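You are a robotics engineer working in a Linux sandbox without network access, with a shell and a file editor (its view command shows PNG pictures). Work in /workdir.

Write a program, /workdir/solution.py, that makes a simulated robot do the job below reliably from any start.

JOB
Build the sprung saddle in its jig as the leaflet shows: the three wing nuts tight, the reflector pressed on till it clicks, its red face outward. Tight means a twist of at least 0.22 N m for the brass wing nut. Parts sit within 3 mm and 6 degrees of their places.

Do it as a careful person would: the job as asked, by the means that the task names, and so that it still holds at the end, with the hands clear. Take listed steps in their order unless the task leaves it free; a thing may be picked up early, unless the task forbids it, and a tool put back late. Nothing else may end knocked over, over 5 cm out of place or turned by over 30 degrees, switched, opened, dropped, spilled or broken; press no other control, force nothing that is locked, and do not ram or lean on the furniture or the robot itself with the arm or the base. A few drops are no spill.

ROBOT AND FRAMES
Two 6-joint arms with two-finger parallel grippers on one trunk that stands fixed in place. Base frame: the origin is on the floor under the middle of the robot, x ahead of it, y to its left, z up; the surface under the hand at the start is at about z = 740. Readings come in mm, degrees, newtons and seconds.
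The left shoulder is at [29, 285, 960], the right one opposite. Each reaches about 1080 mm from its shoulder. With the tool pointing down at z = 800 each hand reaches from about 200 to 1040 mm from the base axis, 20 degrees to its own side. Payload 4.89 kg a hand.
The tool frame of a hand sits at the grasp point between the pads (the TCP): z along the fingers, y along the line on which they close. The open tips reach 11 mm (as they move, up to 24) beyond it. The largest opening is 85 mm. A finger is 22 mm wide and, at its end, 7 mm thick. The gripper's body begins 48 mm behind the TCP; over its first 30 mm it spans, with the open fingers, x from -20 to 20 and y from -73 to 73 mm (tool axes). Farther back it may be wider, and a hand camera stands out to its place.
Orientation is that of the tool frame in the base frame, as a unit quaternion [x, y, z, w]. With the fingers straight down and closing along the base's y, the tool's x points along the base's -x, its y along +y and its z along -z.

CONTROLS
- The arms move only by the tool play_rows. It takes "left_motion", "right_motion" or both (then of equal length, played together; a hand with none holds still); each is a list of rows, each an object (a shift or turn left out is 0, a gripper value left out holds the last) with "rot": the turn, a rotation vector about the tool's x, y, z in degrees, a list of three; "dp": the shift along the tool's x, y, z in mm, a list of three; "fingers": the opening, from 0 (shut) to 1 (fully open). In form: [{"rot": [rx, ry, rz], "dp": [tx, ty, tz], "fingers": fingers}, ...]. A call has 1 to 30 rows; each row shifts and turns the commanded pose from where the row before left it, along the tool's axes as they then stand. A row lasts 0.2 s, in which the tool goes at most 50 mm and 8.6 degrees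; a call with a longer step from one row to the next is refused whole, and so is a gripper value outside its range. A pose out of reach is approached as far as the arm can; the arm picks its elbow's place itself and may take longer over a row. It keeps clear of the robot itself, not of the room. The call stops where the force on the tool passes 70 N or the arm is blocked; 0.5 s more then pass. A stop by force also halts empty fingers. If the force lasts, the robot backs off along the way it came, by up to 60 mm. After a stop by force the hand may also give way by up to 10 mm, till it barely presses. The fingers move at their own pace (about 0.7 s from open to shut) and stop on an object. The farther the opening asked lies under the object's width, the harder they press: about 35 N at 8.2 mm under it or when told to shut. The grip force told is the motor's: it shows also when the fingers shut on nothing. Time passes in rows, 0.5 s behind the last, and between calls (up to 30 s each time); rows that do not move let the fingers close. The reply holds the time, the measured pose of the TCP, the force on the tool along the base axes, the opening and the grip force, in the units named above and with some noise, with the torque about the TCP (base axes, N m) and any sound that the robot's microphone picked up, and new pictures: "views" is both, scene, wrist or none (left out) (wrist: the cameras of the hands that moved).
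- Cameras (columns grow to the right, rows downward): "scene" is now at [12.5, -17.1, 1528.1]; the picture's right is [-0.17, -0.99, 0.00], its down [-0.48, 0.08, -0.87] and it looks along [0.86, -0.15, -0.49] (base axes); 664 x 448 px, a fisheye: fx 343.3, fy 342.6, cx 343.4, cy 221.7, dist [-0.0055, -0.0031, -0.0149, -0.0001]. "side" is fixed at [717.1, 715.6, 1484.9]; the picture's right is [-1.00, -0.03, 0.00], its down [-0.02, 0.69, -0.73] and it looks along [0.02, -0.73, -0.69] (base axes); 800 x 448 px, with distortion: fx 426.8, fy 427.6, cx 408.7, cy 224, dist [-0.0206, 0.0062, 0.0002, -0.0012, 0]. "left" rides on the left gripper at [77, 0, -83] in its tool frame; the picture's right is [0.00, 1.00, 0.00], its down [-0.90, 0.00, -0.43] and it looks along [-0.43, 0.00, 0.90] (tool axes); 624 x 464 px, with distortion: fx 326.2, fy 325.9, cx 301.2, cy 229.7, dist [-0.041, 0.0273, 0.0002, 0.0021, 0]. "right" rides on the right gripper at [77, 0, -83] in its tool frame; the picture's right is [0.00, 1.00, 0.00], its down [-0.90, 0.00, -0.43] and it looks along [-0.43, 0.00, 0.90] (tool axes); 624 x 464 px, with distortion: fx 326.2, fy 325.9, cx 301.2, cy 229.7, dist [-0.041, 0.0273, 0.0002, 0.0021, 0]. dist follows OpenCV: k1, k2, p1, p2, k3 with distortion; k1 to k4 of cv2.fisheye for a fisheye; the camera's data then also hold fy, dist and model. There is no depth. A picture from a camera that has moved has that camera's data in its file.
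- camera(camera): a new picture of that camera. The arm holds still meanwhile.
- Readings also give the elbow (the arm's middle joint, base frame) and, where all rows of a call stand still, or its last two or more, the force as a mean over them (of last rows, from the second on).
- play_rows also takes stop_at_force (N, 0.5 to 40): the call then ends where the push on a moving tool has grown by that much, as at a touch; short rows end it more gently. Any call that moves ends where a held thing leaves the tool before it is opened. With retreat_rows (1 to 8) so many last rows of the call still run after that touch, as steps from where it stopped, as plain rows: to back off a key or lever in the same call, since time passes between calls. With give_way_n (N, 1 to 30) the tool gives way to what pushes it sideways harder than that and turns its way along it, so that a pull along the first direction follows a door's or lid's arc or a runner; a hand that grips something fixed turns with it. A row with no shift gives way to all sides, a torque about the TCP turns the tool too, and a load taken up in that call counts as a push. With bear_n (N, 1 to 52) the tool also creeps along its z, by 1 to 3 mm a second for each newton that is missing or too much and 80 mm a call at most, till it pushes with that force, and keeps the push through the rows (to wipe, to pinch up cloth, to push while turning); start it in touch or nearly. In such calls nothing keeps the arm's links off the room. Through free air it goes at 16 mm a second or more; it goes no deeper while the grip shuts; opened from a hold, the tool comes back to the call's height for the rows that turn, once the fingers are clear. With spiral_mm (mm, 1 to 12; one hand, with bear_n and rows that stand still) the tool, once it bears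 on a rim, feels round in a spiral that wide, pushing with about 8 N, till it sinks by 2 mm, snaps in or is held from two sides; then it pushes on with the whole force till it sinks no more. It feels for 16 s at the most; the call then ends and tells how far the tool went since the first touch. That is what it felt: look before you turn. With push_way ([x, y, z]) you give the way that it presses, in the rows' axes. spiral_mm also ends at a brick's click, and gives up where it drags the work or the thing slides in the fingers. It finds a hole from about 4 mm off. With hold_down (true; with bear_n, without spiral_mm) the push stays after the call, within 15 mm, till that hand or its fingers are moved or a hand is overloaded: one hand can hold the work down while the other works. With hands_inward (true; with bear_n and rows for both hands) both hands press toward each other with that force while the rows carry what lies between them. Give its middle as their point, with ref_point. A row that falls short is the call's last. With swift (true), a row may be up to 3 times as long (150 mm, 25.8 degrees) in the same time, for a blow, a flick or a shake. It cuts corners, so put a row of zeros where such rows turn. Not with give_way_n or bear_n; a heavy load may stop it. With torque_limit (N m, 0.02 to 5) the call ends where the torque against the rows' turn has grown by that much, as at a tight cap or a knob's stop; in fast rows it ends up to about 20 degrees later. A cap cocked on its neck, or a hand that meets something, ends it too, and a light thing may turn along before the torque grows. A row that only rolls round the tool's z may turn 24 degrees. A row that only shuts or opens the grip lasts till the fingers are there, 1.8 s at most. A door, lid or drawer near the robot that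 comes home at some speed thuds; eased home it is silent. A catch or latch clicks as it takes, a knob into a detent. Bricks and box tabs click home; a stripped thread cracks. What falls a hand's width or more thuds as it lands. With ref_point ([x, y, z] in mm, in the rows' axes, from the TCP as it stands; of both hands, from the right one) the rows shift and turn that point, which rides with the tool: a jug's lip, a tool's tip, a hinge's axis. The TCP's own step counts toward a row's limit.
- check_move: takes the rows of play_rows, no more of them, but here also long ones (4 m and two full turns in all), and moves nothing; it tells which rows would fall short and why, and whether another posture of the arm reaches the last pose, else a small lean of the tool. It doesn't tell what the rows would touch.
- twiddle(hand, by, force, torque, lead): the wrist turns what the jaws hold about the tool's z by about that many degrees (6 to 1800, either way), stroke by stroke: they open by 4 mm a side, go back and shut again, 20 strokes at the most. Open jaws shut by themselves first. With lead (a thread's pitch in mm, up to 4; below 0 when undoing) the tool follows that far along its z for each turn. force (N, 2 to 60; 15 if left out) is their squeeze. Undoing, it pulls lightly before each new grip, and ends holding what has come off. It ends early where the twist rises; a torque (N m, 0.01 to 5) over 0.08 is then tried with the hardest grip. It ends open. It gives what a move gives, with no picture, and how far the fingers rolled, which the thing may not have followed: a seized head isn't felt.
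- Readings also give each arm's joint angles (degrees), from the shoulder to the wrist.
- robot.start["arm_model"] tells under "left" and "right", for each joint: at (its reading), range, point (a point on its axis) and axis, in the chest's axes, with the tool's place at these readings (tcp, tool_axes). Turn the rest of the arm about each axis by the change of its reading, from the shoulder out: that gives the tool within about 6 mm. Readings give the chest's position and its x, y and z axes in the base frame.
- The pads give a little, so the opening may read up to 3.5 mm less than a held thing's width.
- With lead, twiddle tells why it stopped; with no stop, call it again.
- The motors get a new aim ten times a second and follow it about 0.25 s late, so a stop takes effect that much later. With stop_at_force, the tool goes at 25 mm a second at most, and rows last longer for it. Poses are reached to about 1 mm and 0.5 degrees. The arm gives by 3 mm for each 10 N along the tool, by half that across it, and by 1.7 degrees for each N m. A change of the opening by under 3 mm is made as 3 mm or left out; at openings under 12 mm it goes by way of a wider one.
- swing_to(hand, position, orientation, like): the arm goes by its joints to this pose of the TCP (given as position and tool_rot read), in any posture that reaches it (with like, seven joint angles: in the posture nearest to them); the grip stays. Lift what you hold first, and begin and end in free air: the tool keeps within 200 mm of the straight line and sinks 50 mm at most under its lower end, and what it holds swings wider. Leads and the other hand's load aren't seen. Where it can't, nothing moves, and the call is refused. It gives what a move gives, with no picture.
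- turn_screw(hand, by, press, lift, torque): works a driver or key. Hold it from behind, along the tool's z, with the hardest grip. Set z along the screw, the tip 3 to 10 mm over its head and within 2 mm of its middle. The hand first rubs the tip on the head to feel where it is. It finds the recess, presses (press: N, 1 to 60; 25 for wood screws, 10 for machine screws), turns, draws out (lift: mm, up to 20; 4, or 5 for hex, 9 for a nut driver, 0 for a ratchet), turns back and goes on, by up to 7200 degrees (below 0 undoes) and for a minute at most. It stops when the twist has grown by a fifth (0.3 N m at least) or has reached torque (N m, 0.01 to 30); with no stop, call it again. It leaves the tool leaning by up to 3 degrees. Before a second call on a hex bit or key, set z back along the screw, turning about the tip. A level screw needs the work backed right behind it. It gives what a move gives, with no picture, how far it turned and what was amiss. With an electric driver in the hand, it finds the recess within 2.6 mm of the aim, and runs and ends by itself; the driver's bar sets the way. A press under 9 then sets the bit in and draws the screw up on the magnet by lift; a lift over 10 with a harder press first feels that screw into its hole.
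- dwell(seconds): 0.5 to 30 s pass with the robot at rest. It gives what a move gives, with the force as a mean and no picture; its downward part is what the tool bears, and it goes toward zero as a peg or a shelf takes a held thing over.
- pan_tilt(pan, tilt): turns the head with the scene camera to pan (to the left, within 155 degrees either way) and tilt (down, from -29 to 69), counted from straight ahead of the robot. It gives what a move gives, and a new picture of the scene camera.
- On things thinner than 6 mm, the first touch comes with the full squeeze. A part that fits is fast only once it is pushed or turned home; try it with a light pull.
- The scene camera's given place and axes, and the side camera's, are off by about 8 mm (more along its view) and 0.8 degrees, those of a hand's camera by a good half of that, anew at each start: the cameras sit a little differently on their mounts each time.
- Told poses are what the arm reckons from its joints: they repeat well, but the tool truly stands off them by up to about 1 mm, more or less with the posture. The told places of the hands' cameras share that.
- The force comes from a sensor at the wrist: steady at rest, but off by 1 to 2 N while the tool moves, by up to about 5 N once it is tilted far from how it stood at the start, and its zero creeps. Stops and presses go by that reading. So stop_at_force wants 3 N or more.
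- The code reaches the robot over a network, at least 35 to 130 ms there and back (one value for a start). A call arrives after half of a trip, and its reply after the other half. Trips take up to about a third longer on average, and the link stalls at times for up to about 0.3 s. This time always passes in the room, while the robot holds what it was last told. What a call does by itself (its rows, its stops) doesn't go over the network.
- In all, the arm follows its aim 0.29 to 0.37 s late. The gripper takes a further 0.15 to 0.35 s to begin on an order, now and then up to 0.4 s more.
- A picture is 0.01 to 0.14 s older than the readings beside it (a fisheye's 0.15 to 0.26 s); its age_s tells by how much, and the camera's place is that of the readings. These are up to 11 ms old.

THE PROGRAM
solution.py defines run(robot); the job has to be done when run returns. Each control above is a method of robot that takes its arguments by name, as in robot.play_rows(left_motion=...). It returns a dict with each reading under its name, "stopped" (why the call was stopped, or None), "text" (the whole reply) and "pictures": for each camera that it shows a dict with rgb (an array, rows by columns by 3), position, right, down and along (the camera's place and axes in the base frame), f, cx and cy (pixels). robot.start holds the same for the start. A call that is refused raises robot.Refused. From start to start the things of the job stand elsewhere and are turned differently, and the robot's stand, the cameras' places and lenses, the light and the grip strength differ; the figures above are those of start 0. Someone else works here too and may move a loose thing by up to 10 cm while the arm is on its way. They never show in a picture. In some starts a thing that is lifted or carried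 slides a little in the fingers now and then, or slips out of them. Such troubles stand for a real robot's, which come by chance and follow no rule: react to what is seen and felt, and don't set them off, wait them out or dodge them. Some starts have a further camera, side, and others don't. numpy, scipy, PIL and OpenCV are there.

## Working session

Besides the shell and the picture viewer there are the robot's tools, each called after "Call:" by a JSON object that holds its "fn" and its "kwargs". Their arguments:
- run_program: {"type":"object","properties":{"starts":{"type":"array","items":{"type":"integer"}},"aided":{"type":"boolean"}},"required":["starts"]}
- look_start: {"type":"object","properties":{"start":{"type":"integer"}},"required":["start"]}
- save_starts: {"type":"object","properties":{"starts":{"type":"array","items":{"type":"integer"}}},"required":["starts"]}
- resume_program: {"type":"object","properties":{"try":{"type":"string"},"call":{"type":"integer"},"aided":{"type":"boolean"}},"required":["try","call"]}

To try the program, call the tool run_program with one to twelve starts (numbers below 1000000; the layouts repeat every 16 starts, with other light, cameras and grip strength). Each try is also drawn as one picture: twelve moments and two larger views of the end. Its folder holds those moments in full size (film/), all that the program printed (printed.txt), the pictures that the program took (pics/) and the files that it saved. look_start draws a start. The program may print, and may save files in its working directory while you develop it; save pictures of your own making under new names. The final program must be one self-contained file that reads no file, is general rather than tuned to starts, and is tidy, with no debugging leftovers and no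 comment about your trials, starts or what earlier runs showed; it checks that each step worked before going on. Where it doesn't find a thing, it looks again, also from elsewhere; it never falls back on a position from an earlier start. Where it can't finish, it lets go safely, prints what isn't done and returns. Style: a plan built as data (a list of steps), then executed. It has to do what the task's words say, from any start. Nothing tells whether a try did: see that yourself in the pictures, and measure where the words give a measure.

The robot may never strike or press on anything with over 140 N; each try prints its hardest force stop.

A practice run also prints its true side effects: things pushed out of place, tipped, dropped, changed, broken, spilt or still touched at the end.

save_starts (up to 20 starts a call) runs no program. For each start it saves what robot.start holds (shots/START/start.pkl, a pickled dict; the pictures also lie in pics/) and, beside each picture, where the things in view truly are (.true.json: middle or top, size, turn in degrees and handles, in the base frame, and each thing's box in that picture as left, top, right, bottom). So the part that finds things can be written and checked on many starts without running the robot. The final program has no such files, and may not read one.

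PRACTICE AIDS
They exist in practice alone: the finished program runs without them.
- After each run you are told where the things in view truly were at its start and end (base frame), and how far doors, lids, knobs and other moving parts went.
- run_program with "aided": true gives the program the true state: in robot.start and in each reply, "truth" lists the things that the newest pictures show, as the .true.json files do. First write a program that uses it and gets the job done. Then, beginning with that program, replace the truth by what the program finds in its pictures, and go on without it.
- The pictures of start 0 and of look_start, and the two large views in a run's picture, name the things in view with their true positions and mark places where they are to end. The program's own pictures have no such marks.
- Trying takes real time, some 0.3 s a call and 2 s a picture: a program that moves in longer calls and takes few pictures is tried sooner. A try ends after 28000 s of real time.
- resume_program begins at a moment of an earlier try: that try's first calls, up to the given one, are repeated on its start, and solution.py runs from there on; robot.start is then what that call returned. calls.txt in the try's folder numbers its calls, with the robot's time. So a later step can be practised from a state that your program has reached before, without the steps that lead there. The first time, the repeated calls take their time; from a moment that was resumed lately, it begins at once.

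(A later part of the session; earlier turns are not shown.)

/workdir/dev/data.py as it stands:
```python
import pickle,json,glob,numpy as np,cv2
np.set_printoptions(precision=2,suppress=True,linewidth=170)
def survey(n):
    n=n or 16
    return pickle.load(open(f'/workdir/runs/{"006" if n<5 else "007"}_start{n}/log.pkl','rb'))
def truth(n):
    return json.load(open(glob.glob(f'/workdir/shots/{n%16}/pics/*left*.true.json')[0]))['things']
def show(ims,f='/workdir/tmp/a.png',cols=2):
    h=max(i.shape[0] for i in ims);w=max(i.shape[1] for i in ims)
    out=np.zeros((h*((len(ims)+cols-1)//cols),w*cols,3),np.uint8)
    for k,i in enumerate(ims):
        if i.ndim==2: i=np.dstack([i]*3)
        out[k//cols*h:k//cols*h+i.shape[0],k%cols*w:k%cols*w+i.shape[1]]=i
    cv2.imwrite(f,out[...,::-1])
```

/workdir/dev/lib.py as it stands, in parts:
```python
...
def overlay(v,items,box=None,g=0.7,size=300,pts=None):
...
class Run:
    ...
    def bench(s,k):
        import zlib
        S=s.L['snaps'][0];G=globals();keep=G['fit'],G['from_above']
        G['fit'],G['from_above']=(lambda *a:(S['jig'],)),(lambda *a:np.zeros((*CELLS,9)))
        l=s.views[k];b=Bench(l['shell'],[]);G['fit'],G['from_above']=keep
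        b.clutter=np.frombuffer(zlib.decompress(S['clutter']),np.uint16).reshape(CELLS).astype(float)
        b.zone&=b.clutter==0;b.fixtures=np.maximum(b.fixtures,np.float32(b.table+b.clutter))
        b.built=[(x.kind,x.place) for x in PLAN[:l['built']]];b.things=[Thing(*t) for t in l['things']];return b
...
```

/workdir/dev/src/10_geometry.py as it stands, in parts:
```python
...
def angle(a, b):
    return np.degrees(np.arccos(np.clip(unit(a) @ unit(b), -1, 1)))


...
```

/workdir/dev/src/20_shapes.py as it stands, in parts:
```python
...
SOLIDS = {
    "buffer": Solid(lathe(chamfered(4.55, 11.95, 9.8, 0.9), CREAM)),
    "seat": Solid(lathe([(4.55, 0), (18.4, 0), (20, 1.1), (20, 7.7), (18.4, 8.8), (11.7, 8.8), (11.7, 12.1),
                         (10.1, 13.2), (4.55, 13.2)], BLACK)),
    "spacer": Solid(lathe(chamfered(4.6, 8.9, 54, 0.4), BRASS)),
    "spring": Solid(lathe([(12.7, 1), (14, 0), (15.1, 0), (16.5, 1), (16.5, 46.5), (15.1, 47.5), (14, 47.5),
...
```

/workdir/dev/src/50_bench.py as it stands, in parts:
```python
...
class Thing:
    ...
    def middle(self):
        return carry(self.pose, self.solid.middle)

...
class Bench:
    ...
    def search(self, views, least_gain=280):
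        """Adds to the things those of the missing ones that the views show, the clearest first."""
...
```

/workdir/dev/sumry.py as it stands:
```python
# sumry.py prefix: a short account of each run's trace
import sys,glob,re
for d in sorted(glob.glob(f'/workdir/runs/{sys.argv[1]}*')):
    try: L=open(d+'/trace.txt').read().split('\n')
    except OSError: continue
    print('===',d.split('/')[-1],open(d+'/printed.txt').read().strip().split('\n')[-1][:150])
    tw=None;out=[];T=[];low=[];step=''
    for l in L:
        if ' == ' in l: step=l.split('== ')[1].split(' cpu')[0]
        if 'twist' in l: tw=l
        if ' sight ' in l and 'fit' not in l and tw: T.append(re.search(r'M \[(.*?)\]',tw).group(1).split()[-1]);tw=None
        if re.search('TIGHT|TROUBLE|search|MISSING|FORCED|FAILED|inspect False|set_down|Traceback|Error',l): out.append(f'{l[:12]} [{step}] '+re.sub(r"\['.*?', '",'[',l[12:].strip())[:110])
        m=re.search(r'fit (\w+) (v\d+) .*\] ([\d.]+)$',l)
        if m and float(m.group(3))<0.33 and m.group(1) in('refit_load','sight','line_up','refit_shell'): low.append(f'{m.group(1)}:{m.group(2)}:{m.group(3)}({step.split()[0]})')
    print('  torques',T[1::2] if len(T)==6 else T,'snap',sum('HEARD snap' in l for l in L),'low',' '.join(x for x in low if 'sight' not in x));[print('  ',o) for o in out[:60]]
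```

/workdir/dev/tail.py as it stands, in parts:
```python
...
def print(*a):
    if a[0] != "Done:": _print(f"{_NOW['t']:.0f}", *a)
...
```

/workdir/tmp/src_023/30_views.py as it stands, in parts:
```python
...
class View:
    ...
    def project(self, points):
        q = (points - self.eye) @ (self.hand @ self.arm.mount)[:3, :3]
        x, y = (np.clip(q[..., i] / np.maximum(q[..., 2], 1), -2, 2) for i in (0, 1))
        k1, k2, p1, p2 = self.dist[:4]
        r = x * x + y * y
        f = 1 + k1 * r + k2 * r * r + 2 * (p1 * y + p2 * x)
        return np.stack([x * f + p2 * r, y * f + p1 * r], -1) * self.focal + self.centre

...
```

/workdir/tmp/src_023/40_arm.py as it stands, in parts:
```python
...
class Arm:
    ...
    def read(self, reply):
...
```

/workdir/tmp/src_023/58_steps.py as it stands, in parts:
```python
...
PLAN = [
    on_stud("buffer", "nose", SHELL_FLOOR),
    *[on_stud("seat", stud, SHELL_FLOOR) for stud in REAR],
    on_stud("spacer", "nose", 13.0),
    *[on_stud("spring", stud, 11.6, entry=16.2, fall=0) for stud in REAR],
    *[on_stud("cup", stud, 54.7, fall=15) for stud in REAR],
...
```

```bash
cd /workdir; sed -n 278,318p dev/src/60_work.py; cat dev/lib.py; cat tmp/c.py; ls runs | tail -8; ls runs/026_start47 | head -20
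```

```text
            if look:
                self.refit_load(arm, view)
        arm.feel(raised(put.hand, put.spare or -5), 3, 3)
        thing.pose, thing.moves = arm.pose @ load.held, thing.moves + 1
        bench.settle(thing, TOPPLES.get(thing.kind, 0) + 5)
        bench.things.append(thing)
        self.let_go(arm, 14)

    # ---- fitting parts

    def line_up(self, arm, step, view):
        """Where the load has to go, as this view shows the shell and the part that takes it."""
        cover = [(arm.load.thing.solid, view.hand @ arm.load.held)]
        self.refit_shell([view], cover)
        if step.host == "shell":
            return self.bench.shell @ step.place
        place = dict(self.bench.built)[step.host]
        cover += [(solid, pose) for solid, pose in self.bench.assembly() if solid is not SOLIDS[step.host]]
        host = fit(SOLIDS[step.host], self.bench.shell @ place, [view], HOST_SLACK[step.host], (8, 6, 4, 3, 2, 1.5), cover)[0]
        return host @ inverse(place) @ step.place

    def insert(self, move, step):
        """Brings the load over its place, lowers it by sight and touch, and lets it go there."""
        arm, load, put = move.pick.arm, move.load, move.put
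        relief, goal = Relief(self.bench), self.bench.shell @ step.place
        entry, top = (height - step.place[2, 3] for height in (step.entry, max(step.entry, STUD_TOP)))

        def hand(height):
            return goal @ shift(z=height) @ turn(Z, put.spin) @ inverse(load.held)
        for peck in PECKS:
            view = self.travel(arm, arm.drawn_in(viewing_pose(hand(top))), look=True)
            self.refit_load(arm, view)
            goal = shift(*view.hand[:2, :2] @ peck) @ self.line_up(arm, step, view)
            spare, (stretch, roll) = relief.spare(arm, hand(0), load.grip.width, 10), arm.posture(hand(top + 6))
            askew = lean_of(hand(0)) > load.grip.most_lean + 8
            if askew or spare > step.fall + 8 or stretch > STRETCH + 5 or abs(roll) > ROLL + 5:
                put = fitting(arm, load, step, self.bench.shell, relief)
                if not put:
                    raise Trouble(f"the {step.kind} sits askew in the fingers")
                continue
            arm.go(hand(top + 6))
import sys,glob,time;sys.path.insert(0,'/workdir/dev')
from data import *
for _f in sorted(glob.glob('/workdir/dev/src/*.py')): exec(compile(open(_f).read(),_f,'exec'))
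class FA:
    def __init__(s,name): s.name=name;s.mount=NOMINAL_MOUNT;s.side=1 if name=='left' else -1
def camrot(p):
    C=np.c_[p['right'],p['down'],p['along']];U,_,V=np.linalg.svd(C);return U@V@NOMINAL_MOUNT[:3,:3].T
def views_of(L,arms=None):
    arms=arms or {n:FA(n) for n in('left','right')};out=[]
    for l in L:
        a=arms[l['arm']];a.pose=l['pose'].copy();a.width=l['width'];a.pose[:3,:3]=camrot(l['pic']);out.append(View(a,l['pic']))
    return out,arms
def overlay(v,items,box=None,g=0.7,size=300,pts=None):
    im=(255*(v.rgb/255)**g).astype(np.uint8)
    U=np.concatenate([v.project(v.contour(S,T,1000)[0]) for S,T in items]+([v.project(pts)] if pts is not None else []))
    if box is None:
        if not len(U): return np.zeros((size,size,3),np.uint8)
        c=(U.min(0)+U.max(0))/2;h=(U.max(0)-U.min(0)).max()/2+10;s=size/(2*h);wh=(size,size)
    elif box=='all': c=np.array([312,312]);h=312;s=1;wh=(624,464)
    else: c=np.array(box[:2]);h=box[2];s=size/(2*h);wh=(size,size)
    A=np.array([[s,0,-s*(c[0]-h)],[0,s,-s*(c[1]-h)]],float)
    im=cv2.warpAffine(im,A,wh,flags=cv2.INTER_CUBIC)
    for u in U@A[:,:2].T+A[:,2]: cv2.circle(im,(int(u[0]*16),int(u[1]*16)),10,(0,255,0),-1,cv2.LINE_AA,4)
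    return im
def mount6(m):
    return np.r_[m[:3,3]-NOMINAL_MOUNT[:3,3],rotvec(m@inverse(NOMINAL_MOUNT))]
def rect(v,o,u,w,ur,vr,s=4,g=0.7,grid=10):
    o,u,w=map(np.array,(o,u,w))
    U,W=np.meshgrid(np.arange(ur[0]*s,ur[1]*s)/s,np.arange(vr[1]*s,vr[0]*s,-1)/s)
    uv=v.project(o+U[...,None]*u+W[...,None]*w).astype(np.float32)
    im=cv2.remap(v.rgb,uv,None,cv2.INTER_CUBIC);im=(255*(im/255)**g).astype(np.uint8);ov=im.copy()
    if not grid: return im
    xs=range(int(np.ceil(ur[0]/grid))*grid,ur[1],grid);ys=range(int(np.ceil(vr[0]/grid))*grid,vr[1],grid)
    for a in xs: cv2.line(ov,(int((a-ur[0])*s),0),(int((a-ur[0])*s),im.shape[0]),(0,255,255),1)
    for a in ys: cv2.line(ov,(0,int((vr[1]-a)*s)),(im.shape[1],int((vr[1]-a)*s)),(0,255,255),1)
    im=cv2.addWeighted(im,0.75,ov,0.25,0)
    for a in xs: cv2.putText(im,str(a),(int((a-ur[0])*s),10),0,0.35,(0,0,255))
    for a in ys: cv2.putText(im,str(a),(0,int((vr[1]-a)*s)),0,0.35,(0,0,255))
    return im
KIND={'rubber spring seat':'seat','coil spring':'spring','spring cup':'cup','cream rubber buffer':'buffer','brass nose spacer':'spacer','black saddle frame':'frame','seat post':'post','red post collar':'collar','brass wing nut':'nut'}
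def load(n):
    V,A=views_of(survey(n));M=pickle.load(open('/workdir/dev/mounts.pkl','rb'))
    for a in A.values(): a.mount=M[n%16,a.name]
    return V,A
def tpose(t):
    S=SOLIDS[KIND[t['name']]];return shift(*t['centre'])@turn(Z,t['yaw'])@shift(*-S.middle)
def logviews(f,tags=None):
    out=[]
    for l in pickle.load(open(f,'rb')):
        if tags and l['tag'] not in tags: continue
        v=views_of([l])[0][0];v.arm.mount=l['mount'];v.l=l;out.append(v)
    return out
def fitdims(make,x0,groups,free=None,Rs=(5,3,2,1.5,1.5),prior=0.05,slack=(3,3,.3,.3,.3,3)):
    """groups: [views,pose]; make(**x)->Solid"""
    from scipy.spatial import cKDTree
    x=dict(x0);free=free or list(x0)
    for R in Rs:
        S=make(**x);E=S.edges;D=[];key=lambda E:np.c_[E[:,0],E[:,1]*3,E[:,2]*3,E[:,3]*3];tree=cKDTree(E[:,0])
        for k in free:
            E2=make(**{**x,k:x[k]+0.02}).edges;d=(E2[cKDTree(key(E2)).query(key(E))[1],0]-E[:,0])/0.02;d[np.linalg.norm(d,axis=1)>4]=0;D.append(d)
        A=[];B=[];W=[];G=len(groups)
        for gi,g in enumerate(groups):
            T=g[1]
            for v in g[0]:
                P,Wy,o=v.contour(S,T,3000)
                if not len(P): continue
                i=tree.query(carry(inverse(T),P))[1];off,pull,w=v.match(P,Wy,R);J=np.zeros((len(P),6*G));J[:,6*gi:6*gi+6]=np.c_[pull,np.radians(np.cross(P-T[:3,3],pull))]
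                A.append(np.c_[np.array([np.sum((d[i]@T[:3,:3].T)*pull,1) for d in D]).T,J]);B.append(off);W.append(w*(.4+.6*o))
        A,B,W=map(np.concatenate,(A,B,W));dx=np.zeros(A.shape[1]);pr=np.diag(np.r_[[prior]*len(free),np.tile(1/np.square(slack),G)])
        for _ in range(6):
            w=W/(1+((B-A@dx)/(R/3))**2);dx=np.linalg.solve(A.T@(A*w[:,None])+pr,A.T@(B*w))
        for k,d in zip(free,dx): x[k]+=d
        for gi,g in enumerate(groups): g[1]=nudge(dx[len(free)+6*gi:][:6],g[1][:3,3])@g[1]
    print({k:round(float(v),2) for k,v in x.items()},'med',np.median(np.abs(B[W>0.3])).round(2),(W>0.3).mean().round(2))
    return x
class Run:
    def __init__(s,name):
        s.dir=sorted(glob.glob(f"/workdir/runs/{name}*"),key=len)[0];s.L=pickle.load(open(s.dir+'/log.pkl','rb'));s.views=s.L['views']
        s.files=sorted((f for f in glob.glob(s.dir+'/pics/*.png') if ('left' in f or 'right' in f)),key=lambda f:int(f.split('/')[-1].split('_')[0]))
        pos=[json.load(open(f[:-4]+'.json'))['position'] for f in s.files];out=[];i=len(pos)-1
        for l in s.views[::-1]:
            while np.abs(np.array(pos[i])-l['pic']['position']).max()>0.06: i-=1
            out.append(s.files[i]);i-=1
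        s.files=out[::-1]
    def __getitem__(s,k):
        l=s.views[k];a=FA(l['arm']);a.pose=l['pose'];a.width=l['width'];a.mount=l['mount'];assert l['arm'] in s.files[k]
        v=View(a,{**l['pic'],'rgb':cv2.imread(s.files[k])[...,::-1].copy()});v.l=l;v.k=k;return v
    def bench(s,k):
        import zlib
        S=s.L['snaps'][0];G=globals();keep=G['fit'],G['from_above']
        G['fit'],G['from_above']=(lambda *a:(S['jig'],)),(lambda *a:np.zeros((*CELLS,9)))
        l=s.views[k];b=Bench(l['shell'],[]);G['fit'],G['from_above']=keep
        b.clutter=np.frombuffer(zlib.decompress(S['clutter']),np.uint16).reshape(CELLS).astype(float)
        b.zone&=b.clutter==0;b.fixtures=np.maximum(b.fixtures,np.float32(b.table+b.clutter))
        b.built=[(x.kind,x.place) for x in PLAN[:l['built']]];b.things=[Thing(*t) for t in l['things']];return b
def held_fit(v,slack=(2,1,.6,.5,2,2)):
    k,held=v.l['load'];S=SOLIDS[k];pl=lambda x:nudge(x,carry(held,S.middle))@held
    x,s=adjust([(v,S,lambda x:v.hand@pl(x))],slack,(7,5,3,2,1.5,1.5));return S,v.hand@pl(x),x,s
exec(open('/workdir/dev/dry.py').read().split("if __name__")[0])
np.set_printoptions(precision=1,suppress=True,linewidth=200)
def d(t): return f"{t.kind} {t.middle.round()} tilt {angle(t.pose[:3,2],Z):.0f} s {t.share:.2f} g {t.gain:.0f} c {t.colour:.2f} e {t.exposure:.1f}"
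CASES=[('025_start44',24,'buffer',(835,204,764)),('025_start36',118,'buffer',(769,2,763)),('025_start40',107,'buffer',(772,15,764)),('025_start38',117,'nut',(796,35,761)),('025_start42',122,'nut',(808,-7,761)),('025_start41',216,'collar',(783,-19,763)),('025_start41',155,'post',(735,355,803)),('023_start43',58,'spring',(871,-164,768)),('023_start39',215,'nut',(802,-138,759))]
rows=[]
for r,k,kind,spot in CASES:
    R=Run(r);B=R.bench(k);V=[R[j] for j in range(k,k+3)];t0=time.time()
    t=B.identify(kind,np.array(spot,float),V,B.solids());print(r,d(t),'%.1fs'%(time.time()-t0))
    ims=[]
    for v in V:
        c=v.project(np.array([spot],float))[0];h=326*(70 if kind=='post' else 32)/np.linalg.norm(v.eye-spot)
        ims.append(overlay(v,[(t.solid,t.pose)],box=(*c,h),size=220,g=0.9))
    rows.append(np.vstack(ims))
    if 'p' in sys.argv[1:]:
        B.things.append(t);arms=setup(int(r.split('start')[1])%16)[1];step=PLAN[len(B.built)];t0=time.time();m=plan_move(arms,B,t,step)
        print('    ',step.name,'%.0fs'%(time.time()-t0),m.pick and (f'cost {m.cost:.0f} {m.pick.arm.name} w {m.pick.grip.width:.0f} slack {m.pick.grip.slack:.0f} lean {lean_of(m.pick.hand):.0f} yaw {hand_yaw(m.pick.hand):.0f}',[w[:3,3] for w in m.pick.way],m.pick.hand[:3,3],bool(m.put)),flush=True)
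cv2.imwrite('tmp/a.png',np.hstack(rows)[...,::-1])
025_start42
025_start44
026_start45
026_start47
026_start48
026_start49
026_start50
026_start51
calls.txt
film
film.png
log.pkl
pics
printed.txt
solution.py
trace.txt
```

```bash
cd /workdir; awk '$1>=360 && $1<=440' runs/026_start47/trace.txt | cut -c1-200
```

```text
 361.6 c137      fit refit_load v61 [ 0.34 -0.06 -0.99 -0.07  0.3  -0.07] 0.69
 361.6 c137    held 29.4 22.0 [0.8 0.2 0.6]
 361.6 c137      fit refit_shell v61 [ 0.22  0.1   0.02 -0.   -0.01 -0.07] 0.77
 365.3 c139     feel short 3.95 F [ 0.4  0.1 -1.8] w 29.4 lean 0 at [830.4 103.8 851.2]
 369.0 c142      fit refit_shell v62 [-0.33  0.06  0.08 -0.    0.01 -0.12] 0.65
 369.0 c142      fit sight v62 [ 0.6  -0.17 -0.25  0.08 -0.01 -0.02] 0.74
 369.0 c142   sight [ 0.6  -0.15 -0.24]
 369.0 c142 == buffer on the nose stud cpu 84 real 578 mem 454
 369.0 c142   choose left buffer [596.2 311.9 744.2] tilt 1 cost 6 direct True lean 1 yaw 0 open 42
 373.8 c144      fit inspect v64 [ 0.73  0.02  0.04  0.7  -2.14  1.47] 0.74
 373.8 c144      fit inspect v64 [ 0.02 -0.01  0.01  0.    0.    0.  ] 0.7
 373.8 c144      fit inspect v64 [-0.03  0.    0.01  0.   -0.    0.18] 0.72
 373.8 c144   inspect True buffer [597.  311.9 744.2] tilt 0 [-0.  -0.1 -0.8]
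 373.8 c144   grip left buffer [597.  311.9 744.2] tilt 0 cost 4 direct False lean 0 yaw 0 open 42 
 378.2 c146     feel short 0.0 F [0.4 0.1 1. ] w 41.5 lean 0 at [597.1 311.8 765. ]
 380.3 c147    gripped 22.9 6.5 [ 0.4 -0.2  0.8] [ 0.14 -0.14  0.14]
 380.3 c147   FORCED DROP buffer 9
 383.4 c148    HEARD thud
 383.4 c148   TROUBLE the buffer left the left hand
 387.1 c151      fit refit_shell v65 [ 0.12 -0.17 -0.14  0.01  0.    0.07] 0.63
 387.1 c151      fit sight v65 [-0.25 -0.13 -2.73  0.05  0.17 -0.  ] 0.36
 387.1 c151   sight [-0.27 -0.12 -3.73]
 387.1 c151 == buffer on the rear left stud cpu 86 real 597 mem 454
 387.1 c151   choose left buffer [795.9 256.1 753.2] tilt 1 cost 7 direct True lean 1 yaw -15 open 42
 391.1 c153      fit inspect v67 [ 0.34 -0.06  0.3   1.33 -1.38 -0.26] 0.69
 391.1 c153      fit inspect v67 [-0.   -0.02 -0.    0.   -0.   -0.  ] 0.61
 391.1 c153      fit inspect v67 [ 0.03 -0.    0.02  0.   -0.   -0.26] 0.67
 391.1 c153   inspect True buffer [796.3 256.1 753.2] tilt 0 [ 0.3  0.1 -0.8]
 391.1 c153   grip left buffer [796.3 256.1 753.2] tilt 0 cost 5 direct False lean 0 yaw -15 open 42 
 395.6 c155     feel short 0.0 F [0.2 0.1 0.6] w 41.5 lean 0 at [796.3 256.  773.7]
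 396.9 c156    gripped 22.9 7.8 [0.5 0.  0.6] [-0.09 -0.1  -0.26]
 396.9 c156   FORCED DROP buffer 8
 399.8 c157    HEARD thud
 399.8 c157   TROUBLE the buffer left the left hand
 403.7 c160      fit refit_shell v68 [-0.06  0.18 -0.08 -0.01  0.01 -0.06] 0.62
 403.7 c160      fit sight v68 [-0.06 -0.09 -0.4  -0.03 -0.07  0.  ] 0.18
 406.4 c161      fit refit_shell v69 [-0.03 -0.17  0.1  -0.01  0.02  0.15] 0.6
 406.4 c161      fit sight v69 [-0.16 -0.13 -0.08  0.02  0.01  0.01] 0.12
 406.4 c161   sight None
 406.4 c161   MISSING {'buffer': 1}
 412.9 c164   search 3 {} left {} ['buffer [802.  142.1 756.3] tilt 1 0.81 1110']
 412.9 c164   choose left buffer [802.  142.1 756.3] tilt 1 cost 57 direct True lean 41 yaw -15 open 42
 420.7 c166      fit inspect v74 [ 0.29 -0.19  0.36 -0.39 -0.43  0.1 ] 0.76
 420.7 c166      fit inspect v74 [ 0.04  0.01  0.05 -0.    0.   -0.  ] 0.79
 420.7 c166      fit inspect v74 [ 0.43 -0.02  0.04  0.   -0.01 -0.01] 0.69
 420.7 c166   inspect True buffer [802.7 141.8 756.2] tilt 0 [-0.3 -0.2 -0.8]
 420.7 c166   grip left buffer [802.7 141.8 756.2] tilt 0 cost 47 direct False lean 30 yaw -15 open 42 
 427.3 c168     feel short 0.0 F [-1.2 -0.3  0.4] w 41.9 lean 30 at [791.7 144.5 777.1]
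 429.3 c169    gripped 21.7 18.1 [-0.8 -0.6  3.4] [-0.12 -0.62  0.33]
 431.9 c170      fit refit_load v75 [-0.96  0.01 -0.15 -0.06 -1.71  0.57] 0.75
 431.9 c170    held 22.9 7.7 [ 0.8 -0.2  0. ]
 431.9 c170      fit refit_shell v75 [-0.37  0.09  0.01 -0.01  0.01 -0.05] 0.7
 434.9 c172     feel short 0.0 F [-0.4 -0.2  0.1] w 23.9 lean 28 at [774.3  44.4 846.5]
 439.2 c175      fit refit_shell v76 [ 0.3  -0.07  0.12 -0.    0.01  0.02] 0.58
 439.2 c175      fit sight v76 [ 0.02  0.33  0.09 -0.05 -0.33 -0.05] 0.86
 439.2 c175   sight [0.05 0.32 0.09]
 439.2 c175 == buffer on the rear right stud cpu 92 real 663 mem 454
 439.2 c175   choose left buffer [790.4 508.9 749.2] tilt 28 cost 21 direct True lean 18 yaw 89 open 42
```

```bash
cd /workdir; cat > tmp/sg.py <<'E'
import glob,re,collections,numpy as np
D=collections.defaultdict(list);N=collections.defaultdict(list)
for f in sorted(glob.glob('runs/*/trace.txt')):
    if f.split('/')[1]<'018': continue
    step=None;sh=[];n=0;seq=0
    for l in open(f):
        m=re.search(r'== (.*) cpu',l)
        if m: step=m.group(1); seq+=1; 
        if m and 'frame' in step: n=1
        m=re.search(r'fit sight v(\d+) \[.*\] ([\d.]+)',l)
        if m: sh.append((float(m.group(2)),m.group(1)))
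        m=re.search(r'  sight (None|\[(.*)\])',l)
        if m and 'fit' not in l:
            key=step.split()[0]+(' top' if n and 'buffer' in step else '')
            if m.group(1)=='None': N[key].append((max(sh)[0],f.split('/')[1],sh[-1][1]))
            else: D[key].append((sh[-1][0],float(m.group(2).split()[2]),f.split('/')[1],sh[-1][1],len(sh)))
            sh=[]
for k,v in D.items():
    s=np.array([x[0] for x in v]);z=np.array([x[1] for x in v])
    print(k,len(v),'share',np.percentile(s,[0,5,50]).round(2),'z',np.percentile(z,[0,5,50,95,100]).round(1),'none',len(N[k]),sorted(x[0] for x in N[k])[-6:])
    print('    low',sorted(v)[:4]);print('    deep',sorted(v,key=lambda x:x[1])[:3])
E
python tmp/sg.py
```

```text
buffer 44 share [0.37 0.51 0.81] z [-1.9 -0.9 -0.  19.5 22.9] none 10 [0.11, 0.12, 0.14, 0.16, 0.2, 0.2]
    low [(0.37, -1.94, '019_start11', '28', 1), (0.49, 22.12, '025_start44', '139', 1), (0.51, 21.32, '025_start44', '111', 1), (0.54, 22.86, '025_start44', '83', 1)]
    deep [(0.37, -1.94, '019_start11', '28', 1), (0.75, -0.92, '018_start7', '23', 1), (0.77, -0.91, '023_start34', '23', 1)]
seat 76 share [0.67 0.7  0.77] z [-1.8 -1.  -0.4  0.6  0.8] none 16 [0.11, 0.11, 0.12, 0.12, 0.15, 0.18]
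    low [(0.67, -0.68, '022_start78', '27', 1), (0.67, 0.28, '025_start41', '59', 1), (0.67, 0.84, '019_start14', '33', 1), (0.69, 0.65, '018_start7', '31', 1)]
    deep [(0.81, -1.76, '019_start11', '32', 1), (0.77, -1.02, '019_start9', '27', 1), (0.78, -1.02, '019_start9', '31', 1)]
spacer 38 share [0.72 0.75 0.78] z [-1.1 -1.  -0.4  0.4  0.9] none 12 [0.09, 0.09, 0.11, 0.11, 0.2, 0.26]
    low [(0.72, 0.58, '022_start78', '35', 1), (0.73, -1.04, '026_start51', '56', 1), (0.75, -0.53, '021_start4', '35', 1), (0.75, -0.4, '023_start34', '49', 1)]
    deep [(0.8, -1.06, '019_start5', '44', 1), (0.73, -1.04, '026_start51', '56', 1), (0.82, -1.0, '021_start11', '36', 1)]
spring 75 share [0.3  0.35 0.44] z [-3.1 -2.6 -1.6 -0.7 -0.3] none 31 [0.1, 0.11, 0.11, 0.13, 0.15, 0.15]
    low [(0.3, -0.43, '018_start12', '39', 1), (0.33, -2.48, '019_start9', '61', 1), (0.34, -1.65, '025_start36', '71', 1), (0.34, -1.53, '023_start39', '67', 1)]
    deep [(0.58, -3.07, '022_start24', '43', 1), (0.54, -2.69, '021_start3', '50', 1), (0.58, -2.67, '021_start4', '43', 1)]
cup 73 share [0.46 0.54 0.68] z [-1.  -0.6  0.1  1.2  1.2] none 14 [0.2, 0.21, 0.21, 0.21, 0.22, 0.24]
    low [(0.46, 0.77, '023_start39', '99', 1), (0.48, 1.22, '021_start6', '64', 1), (0.52, 0.11, '026_start49', '77', 1), (0.53, 1.17, '021_start4', '47', 1)]
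    deep [(0.68, -0.96, '019_start11', '82', 1), (0.7, -0.89, '023_start94', '75', 1), (0.71, -0.68, '026_start48', '237', 1)]
frame 35 share [0.63 0.65 0.71] z [-0.6 -0.5 -0.2  0.   0.2] none 19 [0.14, 0.14, 0.16, 0.17, 0.17, 0.2]
    low [(0.63, -0.08, '022_start78', '71', 1), (0.64, -0.18, '023_start34', '90', 1), (0.66, -0.29, '026_start51', '83', 1), (0.66, -0.28, '022_start31', '55', 1)]
    deep [(0.73, -0.57, '022_start24', '55', 1), (0.73, -0.49, '018_start7', '55', 1), (0.74, -0.44, '021_start3', '62', 1)]
buffer top 101 share [0.36 0.71 0.81] z [-3.7 -0.3  0.3  1.   1.4] none 35 [0.27, 0.28, 0.28, 0.28, 0.29, 0.3]
    low [(0.36, -3.73, '026_start47', '65', 1), (0.68, 0.14, '023_start34', '109', 1), (0.69, -0.07, '019_start1', '70', 1), (0.69, 1.04, '022_start24', '67', 1)]
    deep [(0.36, -3.73, '026_start47', '65', 1), (0.8, -0.49, '019_start1', '62', 1), (0.79, -0.36, '018_start0', '71', 1)]
nut 153 share [0.47 0.55 0.68] z [-2.7 -2.6 -0.4  7.3  8.9] none 72 [0.19, 0.19, 0.2, 0.21, 0.22, 0.24]
    low [(0.47, 1.14, '021_start11', '73', 1), (0.5, 2.23, '019_start9', '99', 1), (0.51, -0.58, '022_start29', '82', 1), (0.53, 7.96, '022_start29', '71', 1)]
    deep [(0.77, -2.74, '023_start94', '151', 1), (0.68, -2.73, '026_start48', '319', 1), (0.73, -2.72, '025_start41', '150', 1)]
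post 26 share [0.56 0.58 0.66] z [-0.2 -0.1  0.3  0.8  0.9] none 26 [0.17, 0.17, 0.18, 0.21, 0.22, 0.28]
    low [(0.56, 0.91, '026_start51', '149', 1), (0.58, 0.32, '019_start9', '113', 1), (0.6, 0.59, '018_start12', '96', 1), (0.62, 0.1, '022_start31', '93', 1)]
    deep [(0.67, -0.17, '022_start24', '86', 1), (0.68, -0.11, '018_start2', '91', 1), (0.65, 0.03, '019_start5', '121', 1)]
collar 28 share [0.66 0.7  0.76] z [-3.4 -2.6 -0.8 -0.1  0.2] none 12 [0.14, 0.15, 0.15, 0.15, 0.16, 0.19]
    low [(0.66, 0.15, '018_start0', '94', 1), (0.7, -0.56, '021_start11', '91', 1), (0.71, -0.72, '022_start31', '97', 1), (0.71, -0.36, '023_start34', '208', 1)]
    deep [(0.74, -3.43, '023_start94', '248', 1), (0.8, -2.92, '025_start42', '309', 1), (0.85, -1.9, '026_start47', '237', 1)]
reflector 54 share [0.48 0.52 0.63] z [-1.9 -1.4  0.3  2.7  3.7] none 22 [0.14, 0.15, 0.16, 0.16, 0.17, 0.18]
    low [(0.48, 1.73, '022_start24', '104', 1), (0.51, -0.43, '019_start9', '122', 1), (0.52, -0.32, '018_start7', '117', 1), (0.52, 0.54, '025_start41', '232', 1)]
    deep [(0.66, -1.94, '022_start31', '112', 1), (0.7, -1.71, '019_start10', '132', 1), (0.62, -1.45, '019_start5', '137', 1)]
```

```bash
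cd /workdir; cat > tmp/v1.py <<'E'
exec(open('/workdir/dev/lib.py').read())
ims=[]
for r,k,i in [('019_start11',28,0),('026_start47',65,9)]:
    R=Run(r);v=R[k];B=R.bench(k);st=PLAN[i];T=B.shell@st.place
    c=v.project(T[None,:3,3])[0]
    ims.append(np.vstack([overlay(v,[(SOLIDS['buffer'],T)],box=(*c,70),size=400,g=0.9),overlay(v,[(SOLIDS['buffer'],T)],box=(*c,170),size=400,g=0.9)]))
cv2.imwrite('tmp/a.png',np.hstack(ims)[...,::-1])
E
python tmp/v1.py; grep -n -B12 -A3 'fit sight v28' runs/019_start11/trace.txt | cut -c1-170
```

```text
14- 104.0 c30       fit inspect v26 [ 1.01  0.03 -1.93 -0.48 -0.86 -0.52] 0.73
15- 104.0 c30       fit inspect v26 [-0.01 -0.01 -0.02 -0.   -0.   -0.15] 0.74
16- 104.0 c30    inspect True buffer [837.6  84.8 753. ] tilt 0 [-0.4 -0.2 -1. ]
17- 104.0 c30    grip left buffer [837.6  84.8 753. ] tilt 0 cost 20 direct False lean 10 yaw -15 open 42
18- 110.2 c32      feel short 0.0 F [-0.5 -0.9  0.3] w 42.4 lean 10 at [838.6  84.9 777.2]
19- 111.8 c33     gripped 21.6 9.2 [-0.7 -1.2  0.3] [-0.1   0.41  0.71]
20- 114.5 c34       fit refit_load v27 [-0.45 -0.33 -0.1  -0.03 -0.67  0.02] 0.61
21- 114.5 c34     held 21.6 9.3 [-0.  -1.9 -1.6]
22- 114.5 c34       fit refit_shell v27 [ 0.96 -0.14 -0.1  -0.01  0.    0.91] 0.36
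23- 117.1 c36      feel short 69.29 F [-0.4 -0.9 -0.1] w 21.6 lean 10 at [875.5  -1.2 868.9]
24- 118.2 c37      feel short 69.09 F [-0.2 -1.4  0.6] w 21.6 lean 10 at [875.5  -1.2 868.7]
25- 122.7 c40       fit refit_shell v28 [-1.92  0.9  -0.48  0.    0.02 -0.08] 0.3
26: 122.7 c40       fit sight v28 [-0.32 -0.34 -0.94 -0.09 -0.   -0.03] 0.37
27- 122.7 c40    sight [-0.32 -0.34 -1.94]
28- 122.7 c40  == seat on the rear right stud cpu 34 real 169 mem 426
29- 122.7 c40    choose right seat [ 784.8 -282.4  758. ] tilt 1 cost 23 direct True lean 9 yaw -0 open 58
```

View /workdir/tmp/a.png

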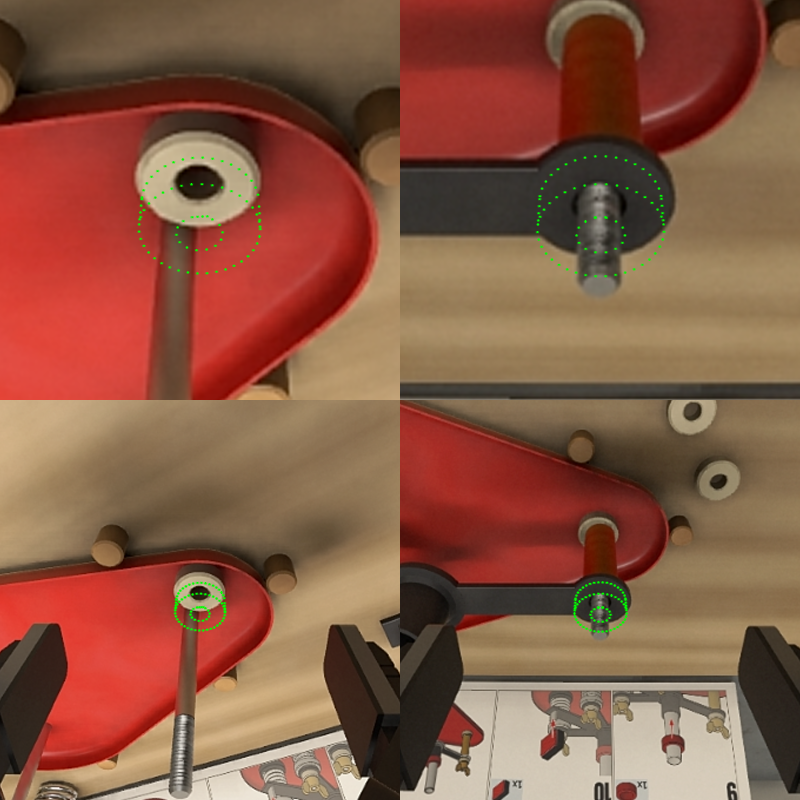

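```bash
cd /workdir; cat > tmp/v2.py <<'E'
exec(open('/workdir/dev/lib.py').read())
np.set_printoptions(precision=1,suppress=True,linewidth=200)
def d(t): return f"{t.kind} {t.middle.round()} tilt {angle(t.pose[:3,2],Z):.0f} s {t.share:.2f} g {t.gain:.0f} c {t.colour:.2f} e {t.exposure:.1f}"
cols=[]
for r,t0,kind in [('026_start47',700,'post'),('026_start48',104,'buffer'),('026_start49',0,'buffer')]:
    R=Run(r)
    if r=='026_start49':
        print(open(R.dir+'/printed.txt').read());continue
    ks=[k for k,l in enumerate(R.views) if l['t']>t0 and l['tag']=='look_round'][:3]
    print(r,ks)
    for k in ks:
        T=R.views[k]['truth'];T=T.get('things',T) if isinstance(T,dict) else T
        print([(x['name'],x.get('centre'),x.get('size')) for x in T if kind in x['name']])
    cols.append(np.vstack([cv2.resize(R[k].rgb,None,fx=.8,fy=.8,interpolation=cv2.INTER_AREA) for k in ks]))
cv2.imwrite('tmp/a.png',np.hstack(cols)[...,::-1])
E
python tmp/v2.py; python dev/sumry.py 026_start49 | cut -c1-160 | head -70
```

```text
026_start47 [125, 126, 127]
[('seat post', [778.0, 321.0, 801.0], [22.0, 22.0, 105.0]), ('red post collar', [601.0, 370.0, 747.0], [34.0, 32.0, 14.0])]
[('seat post', [778.0, 321.0, 801.0], [22.0, 22.0, 105.0]), ('red post collar', [601.0, 370.0, 747.0], [34.0, 32.0, 14.0])]
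[('seat post', [778.0, 321.0, 801.0], [22.0, 22.0, 105.0]), ('red post collar', [601.0, 370.0, 747.0], [34.0, 32.0, 14.0])]
026_start48 [24, 25, 26]
[('cream rubber buffer', [713.0, 183.0, 754.0], [24.0, 23.0, 10.0]), ('cream rubber buffer', [587.0, 199.0, 745.0], [24.0, 23.0, 10.0]), ('cream rubber buffer', [766.0, 204.0, 754.0], [24.0, 23.0, 10.0]), ('cream rubber buffer', [830.0, 135.0, 769.0], [24.0, 23.0, 10.0])]
[('cream rubber buffer', [713.0, 183.0, 754.0], [24.0, 23.0, 10.0]), ('cream rubber buffer', [587.0, 199.0, 745.0], [24.0, 23.0, 10.0]), ('cream rubber buffer', [766.0, 204.0, 754.0], [24.0, 23.0, 10.0]), ('cream rubber buffer', [830.0, 135.0, 769.0], [24.0, 23.0, 10.0])]
[('cream rubber buffer', [713.0, 183.0, 754.0], [24.0, 23.0, 10.0]), ('cream rubber buffer', [587.0, 199.0, 745.0], [24.0, 23.0, 10.0]), ('cream rubber buffer', [766.0, 204.0, 754.0], [24.0, 23.0, 10.0]), ('cream rubber buffer', [830.0, 135.0, 769.0], [24.0, 23.0, 10.0])]
100 Trouble: the buffer left the left hand
224 Trouble: the spacer left the left hand
324 Trouble: the spring left the left hand
453 Trouble: the buffer left the left hand
505 Trouble: the buffer left the left hand
602 Trouble: the buffer left the left hand
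633 Trouble: the fingers met something beside the buffer
660 Trouble: the fingers met something beside the buffer
685 Trouble: the fingers met something beside the buffer
711 Trouble: the fingers met something beside the buffer
FAILED buffer on the rear right stud
734 Trouble: the nut left the left hand
804 Trouble: the nut left the right hand
858 Trouble: the nut left the right hand
917 Trouble: the post left the left hand
968 Trouble: the collar left the left hand
1103 Trouble: the reflector left the right hand
1116 Trouble: no reflector is within reach
1133 Trouble: no reflector is within reach
1149 Trouble: no reflector is within reach
1200 Trouble: the fingers did not close on the reflector
FAILED reflector on the tab
end 1218.3 built 18 pictures 221 cpu 192 real 1592 mem 455

=== 026_start49 end 1218.3 built 18 pictures 221 cpu 192 real 1592 mem 455
  torques ['0.04', '0.02', '0.04'] snap 0 low 
     52.4 c22   [] search 20 {} left {} ['reflector [670.9 114.9 754.1] tilt 64 0.58 1444']
     97.2 c28   [buffer on the nose stud] FORCED DROP buffer 7
     99.9 c29   [buffer on the nose stud] TROUBLE the buffer left the left hand
    106.5 c33   [buffer on the nose stud] MISSING {'buffer': 1}
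    112.9 c36   [buffer on the nose stud] search 3 {} left {} ['buffer [837.8 129.2 753.5] tilt 0 0.76 1018']
    220.1 c79   [spacer on the nose stud] FORCED DROP spacer 7
    223.7 c80   [spacer on the nose stud] TROUBLE the spacer left the left hand
    231.1 c84   [spacer on the nose stud] MISSING {'spacer': 1}
    237.5 c87   [spacer on the nose stud] search 3 {} left {} ['spacer [801.8 192.5 775.7] tilt 0 0.83 1355']
    296.8 c112  [spring on the rear left stud] inspect False spring [948.6 -18.2 770.4] tilt 2 [ 28.6 -62.2  -2.6]
    296.8 c112  [spring on the rear left stud] MISSING {'spring': 1}
    303.3 c115  [spring on the rear left stud] search 3 {} left {} ['spring [919.   43.5 771.5] tilt 1 0.52 750']
    320.9 c121  [spring on the rear left stud] FORCED DROP spring 8
    323.8 c122  [spring on the rear left stud] TROUBLE the spring left the left hand
    330.2 c126  [spring on the rear left stud] MISSING {'spring': 1}
    341.7 c130  [spring on the rear left stud] search 3 {} left {} ['spring [846.7 -51.3 775.5] tilt 1 0.40 507']
    449.7 c180  [buffer on the nose stud] FORCED DROP buffer 8
    452.6 c181  [buffer on the nose stud] TROUBLE the buffer left the left hand
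    458.8 c185  [buffer on the nose stud] MISSING {'buffer': 1}
    465.2 c188  [buffer on the nose stud] search 3 {} left {} ['buffer [839.1 107.9 759. ] tilt 29 0.64 678']
    502.6 c204  [buffer on the rear left stud] FORCED DROP buffer 6
    505.1 c205  [buffer on the rear left stud] TROUBLE the buffer left the left hand
    511.9 c209  [buffer on the rear left stud] MISSING {'buffer': 1}
    517.8 c212  [buffer on the rear left stud] search 3 {} left {} ['buffer [831.5  65.2 763.3] tilt 91 0.61 690']
    530.5 c214  [buffer on the rear left stud] grip left buffer [831.3  65.4 762.9] tilt 90 cost 39 direct False lean 60 yaw 78 open 42 TIGHT
    547.8 c220  [buffer on the rear left stud] set_down
    600.2 c243  [buffer on the rear right stud] FORCED DROP buffer 4
    602.3 c244  [buffer on the rear right stud] TROUBLE the buffer left the left hand
    610.3 c248  [buffer on the rear right stud] MISSING {'buffer': 1}
    617.8 c251  [buffer on the rear right stud] search 3 {} left {} ['buffer [636.  514.2 751.5] tilt 90 0.63 555']
    633.1 c255  [buffer on the rear right stud] TROUBLE the fingers met something beside the buffer
    660.1 c263  [buffer on the rear right stud] TROUBLE the fingers met something beside the buffer
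    685.4 c271  [buffer on the rear right stud] TROUBLE the fingers met something beside the buffer
    711.4 c279  [buffer on the rear right stud] TROUBLE the fingers met something beside the buffer
    721.0 c283  [buffer on the rear right stud] FAILED buffer on the rear right stud
    731.6 c288  [nut on the nose stud] FORCED DROP nut 5
    734.3 c289  [nut on the nose stud] TROUBLE the nut left the left hand
    741.1 c293  [nut on the nose stud] MISSING {'nut': 1}
    751.8 c297  [nut on the nose stud] search 3 {} left {} ['nut [ 604.  -260.9  749.8] tilt 0 0.69 1300']
    800.5 c318  [nut on the rear left stud] FORCED DROP nut 9
    803.6 c319  [nut on the rear left stud] TROUBLE the nut left the right hand
    810.3 c323  [nut on the rear left stud] MISSING {'nut': 1}
    815.9 c326  [nut on the rear left stud] search 3 {} left {} ['nut [ 815.9 -217.4  758.8] tilt 1 0.72 1388']
    856.1 c346  [nut on the rear right stud] FORCED DROP nut 4
    858.2 c347  [nut on the rear right stud] TROUBLE the nut left the right hand
    865.2 c351  [nut on the rear right stud] MISSING {'nut': 1}
    871.3 c354  [nut on the rear right stud] search 3 {} left {} ['nut [ 918.3 -437.4  758.8] tilt 1 0.68 1456']
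    914.0 c374  [post in the socket] FORCED DROP post 5
    916.7 c375  [post in the socket] TROUBLE the post left the left hand
    923.7 c379  [post in the socket] MISSING {'post': 1}
    930.5 c382  [post in the socket] search 3 {} left {} ['post [734.7 305.1 800.4] tilt 0 0.69 1905']
    964.6 c398  [collar on the socket] FORCED DROP collar 10
    967.9 c399  [collar on the socket] TROUBLE the collar left the left hand
    974.3 c403  [collar on the socket] MISSING {'collar': 1}
    980.8 c406  [collar on the socket] search 3 {} left {} ['collar [758.8 149.3 755.5] tilt 1 0.83 1718']
   1042.6 c426  [reflector on the tab] set_down
   1073.3 c438  [reflector on the tab] set_down
   1099.4 c449  [reflector on the tab] FORCED DROP reflector 10
   1102.7 c450  [reflector on the tab] TROUBLE the reflector left the right hand
   1109.7 c454  [reflector on the tab] MISSING {'reflector': 1}
```

View /workdir/tmp/a.png

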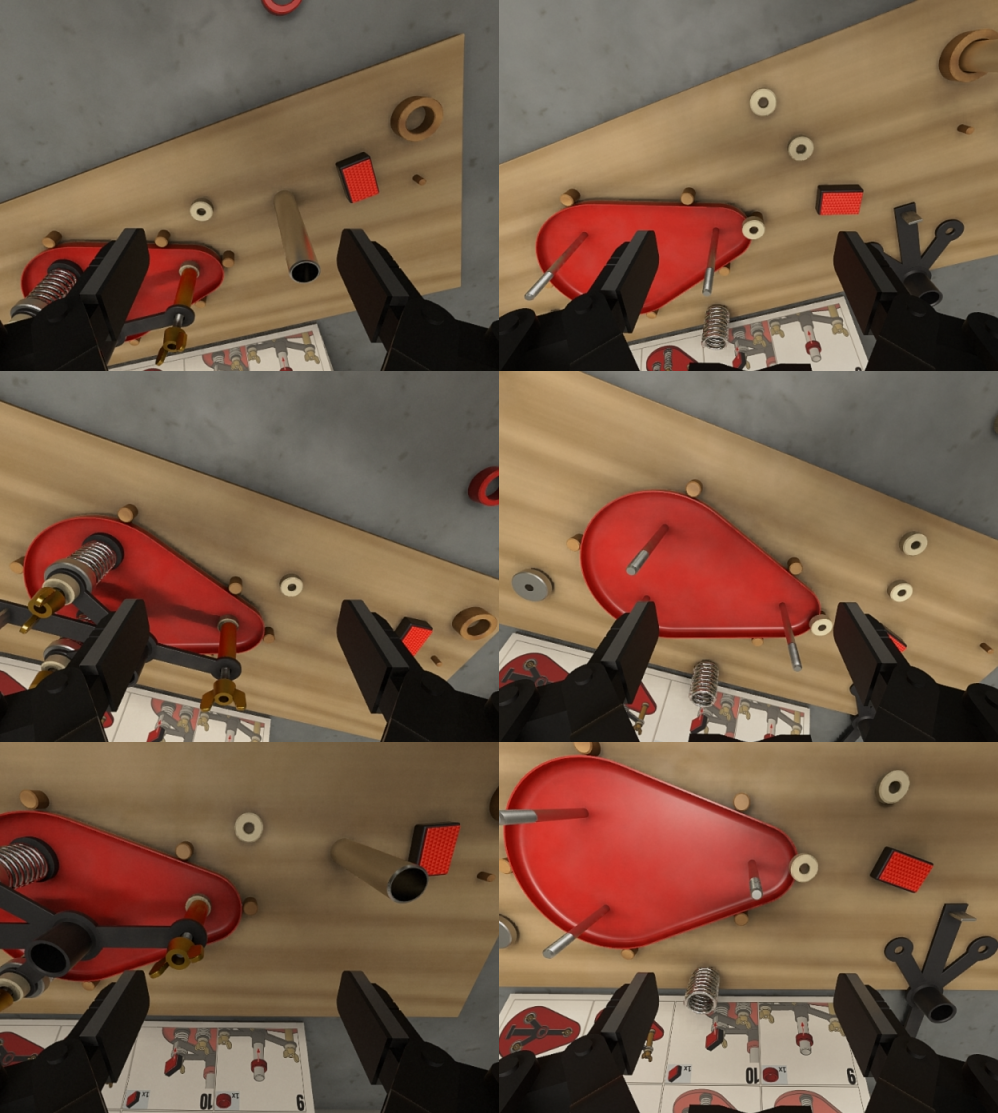

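```bash
cd /workdir; awk '($1>=615 && $1<=662) || $1>1105' runs/026_start49/trace.txt | grep -v 'fit ' | cut -c1-200; cat > tmp/v2.py <<'E'
exec(open('/workdir/dev/lib.py').read())
np.set_printoptions(precision=1,suppress=True,linewidth=200)
cols=[]
R=Run('026_start49')
for t0,kind in [(611,'buffer'),(1110,'reflector')]:
    ks=[k for k,l in enumerate(R.views) if l['t']>t0 and l['tag'] in('look_round','inspect')]
    ks=[ks[0],ks[2],ks[4]]
    print(ks)
    cols.append(np.vstack([cv2.resize(R[k].rgb,None,fx=.8,fy=.8,interpolation=cv2.INTER_AREA) for k in ks]))
cv2.imwrite('tmp/a.png',np.hstack(cols)[...,::-1])
E
python tmp/v2.py
```

```text
 617.8 c251   search 3 {} left {} ['buffer [636.  514.2 751.5] tilt 90 0.63 555']
 617.8 c251   choose left buffer [636.  514.2 751.5] tilt 90 cost 38 direct True lean 60 yaw -136 open 42
 626.2 c253   inspect True buffer [636.  513.8 750.9] tilt 90 [-0.  -0.2 -0.1]
 626.2 c253   grip left buffer [636.  513.8 750.9] tilt 90 cost 27 direct False lean 60 yaw -136 open 42 
 633.1 c255    STOP stopped in row 11 (left hand): the arm was blocked (forearm on something outside); the commanded pose is now the measured one
 633.1 c255     feel short 22.0 F [-0.1  0.7 -0.4] w 41.9 lean 60 at [626.  504.3 784.1]
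 633.1 c255   TROUBLE the fingers met something beside the buffer
 642.7 c259   sight None
 642.7 c259   choose left buffer [636.  513.8 750.9] tilt 90 cost 38 direct True lean 60 yaw -136 open 42
 653.3 c261   inspect True buffer [636.3 513.8 750.9] tilt 90 [ 0.3 -0.2 -0.1]
 653.3 c261   grip left buffer [636.3 513.8 750.9] tilt 90 cost 27 direct False lean 60 yaw -135 open 42 
 660.1 c263    STOP stopped in row 12 (left hand): the arm was blocked (forearm on something outside); the commanded pose is now the measured one
 660.1 c263     feel short 21.83 F [-0.2  0.3 -1.3] w 42.4 lean 60 at [627.1 504.3 783.1]
 660.1 c263   TROUBLE the fingers met something beside the buffer
1109.7 c454   sight None
1109.7 c454   MISSING {'reflector': 1}
1116.3 c457   search 3 {} left {} ['reflector [ 847.8 -143.4  758.8] tilt 89 0.77 2066']
1116.3 c457   TROUBLE no reflector is within reach
1125.9 c461   sight None
1125.9 c461   MISSING {'reflector': 1}
1132.6 c464   search 3 {} left {} ['reflector [ 848.3 -143.3  758.6] tilt 89 0.72 970']
1132.6 c464   TROUBLE no reflector is within reach
1142.4 c468   sight None
1142.4 c468   MISSING {'reflector': 1}
1149.2 c471   search 3 {} left {} ['reflector [ 991.7 -130.1  756.1] tilt 89 0.49 554']
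1149.2 c471   TROUBLE no reflector is within reach
1162.9 c475   sight None
1162.9 c475   MISSING {'reflector': 1}
1169.7 c478   search 3 {} left {} ['reflector [991.8  17.5 756. ] tilt 90 0.57 431']
1169.7 c478   choose left reflector [991.8  17.5 756. ] tilt 90 cost 169 direct False lean 30 yaw -179 open 61
1190.7 c481     slot 0.0 [0.05 0.   1.  ]
1190.7 c481     slot -0.12 [-0.05 -0.   -1.  ]
1190.7 c481   inspect True reflector [988.7  22.1 753.9] tilt 0 
1190.7 c481   grip left reflector [988.7  22.1 753.9] tilt 0 cost 22 direct False lean 30 yaw -180 open 61 
1196.0 c483     feel short 0.0 F [ 0.1 -0.4  0.9] w 61.1 lean 30 at [976.2  21.8 773.3]
1199.5 c485   TROUBLE the fingers did not close on the reflector
1215.0 c490   sight None
1215.0 c490 FAILED reflector on the tab
[111, 113, 115]
[199, 201, 205]
```

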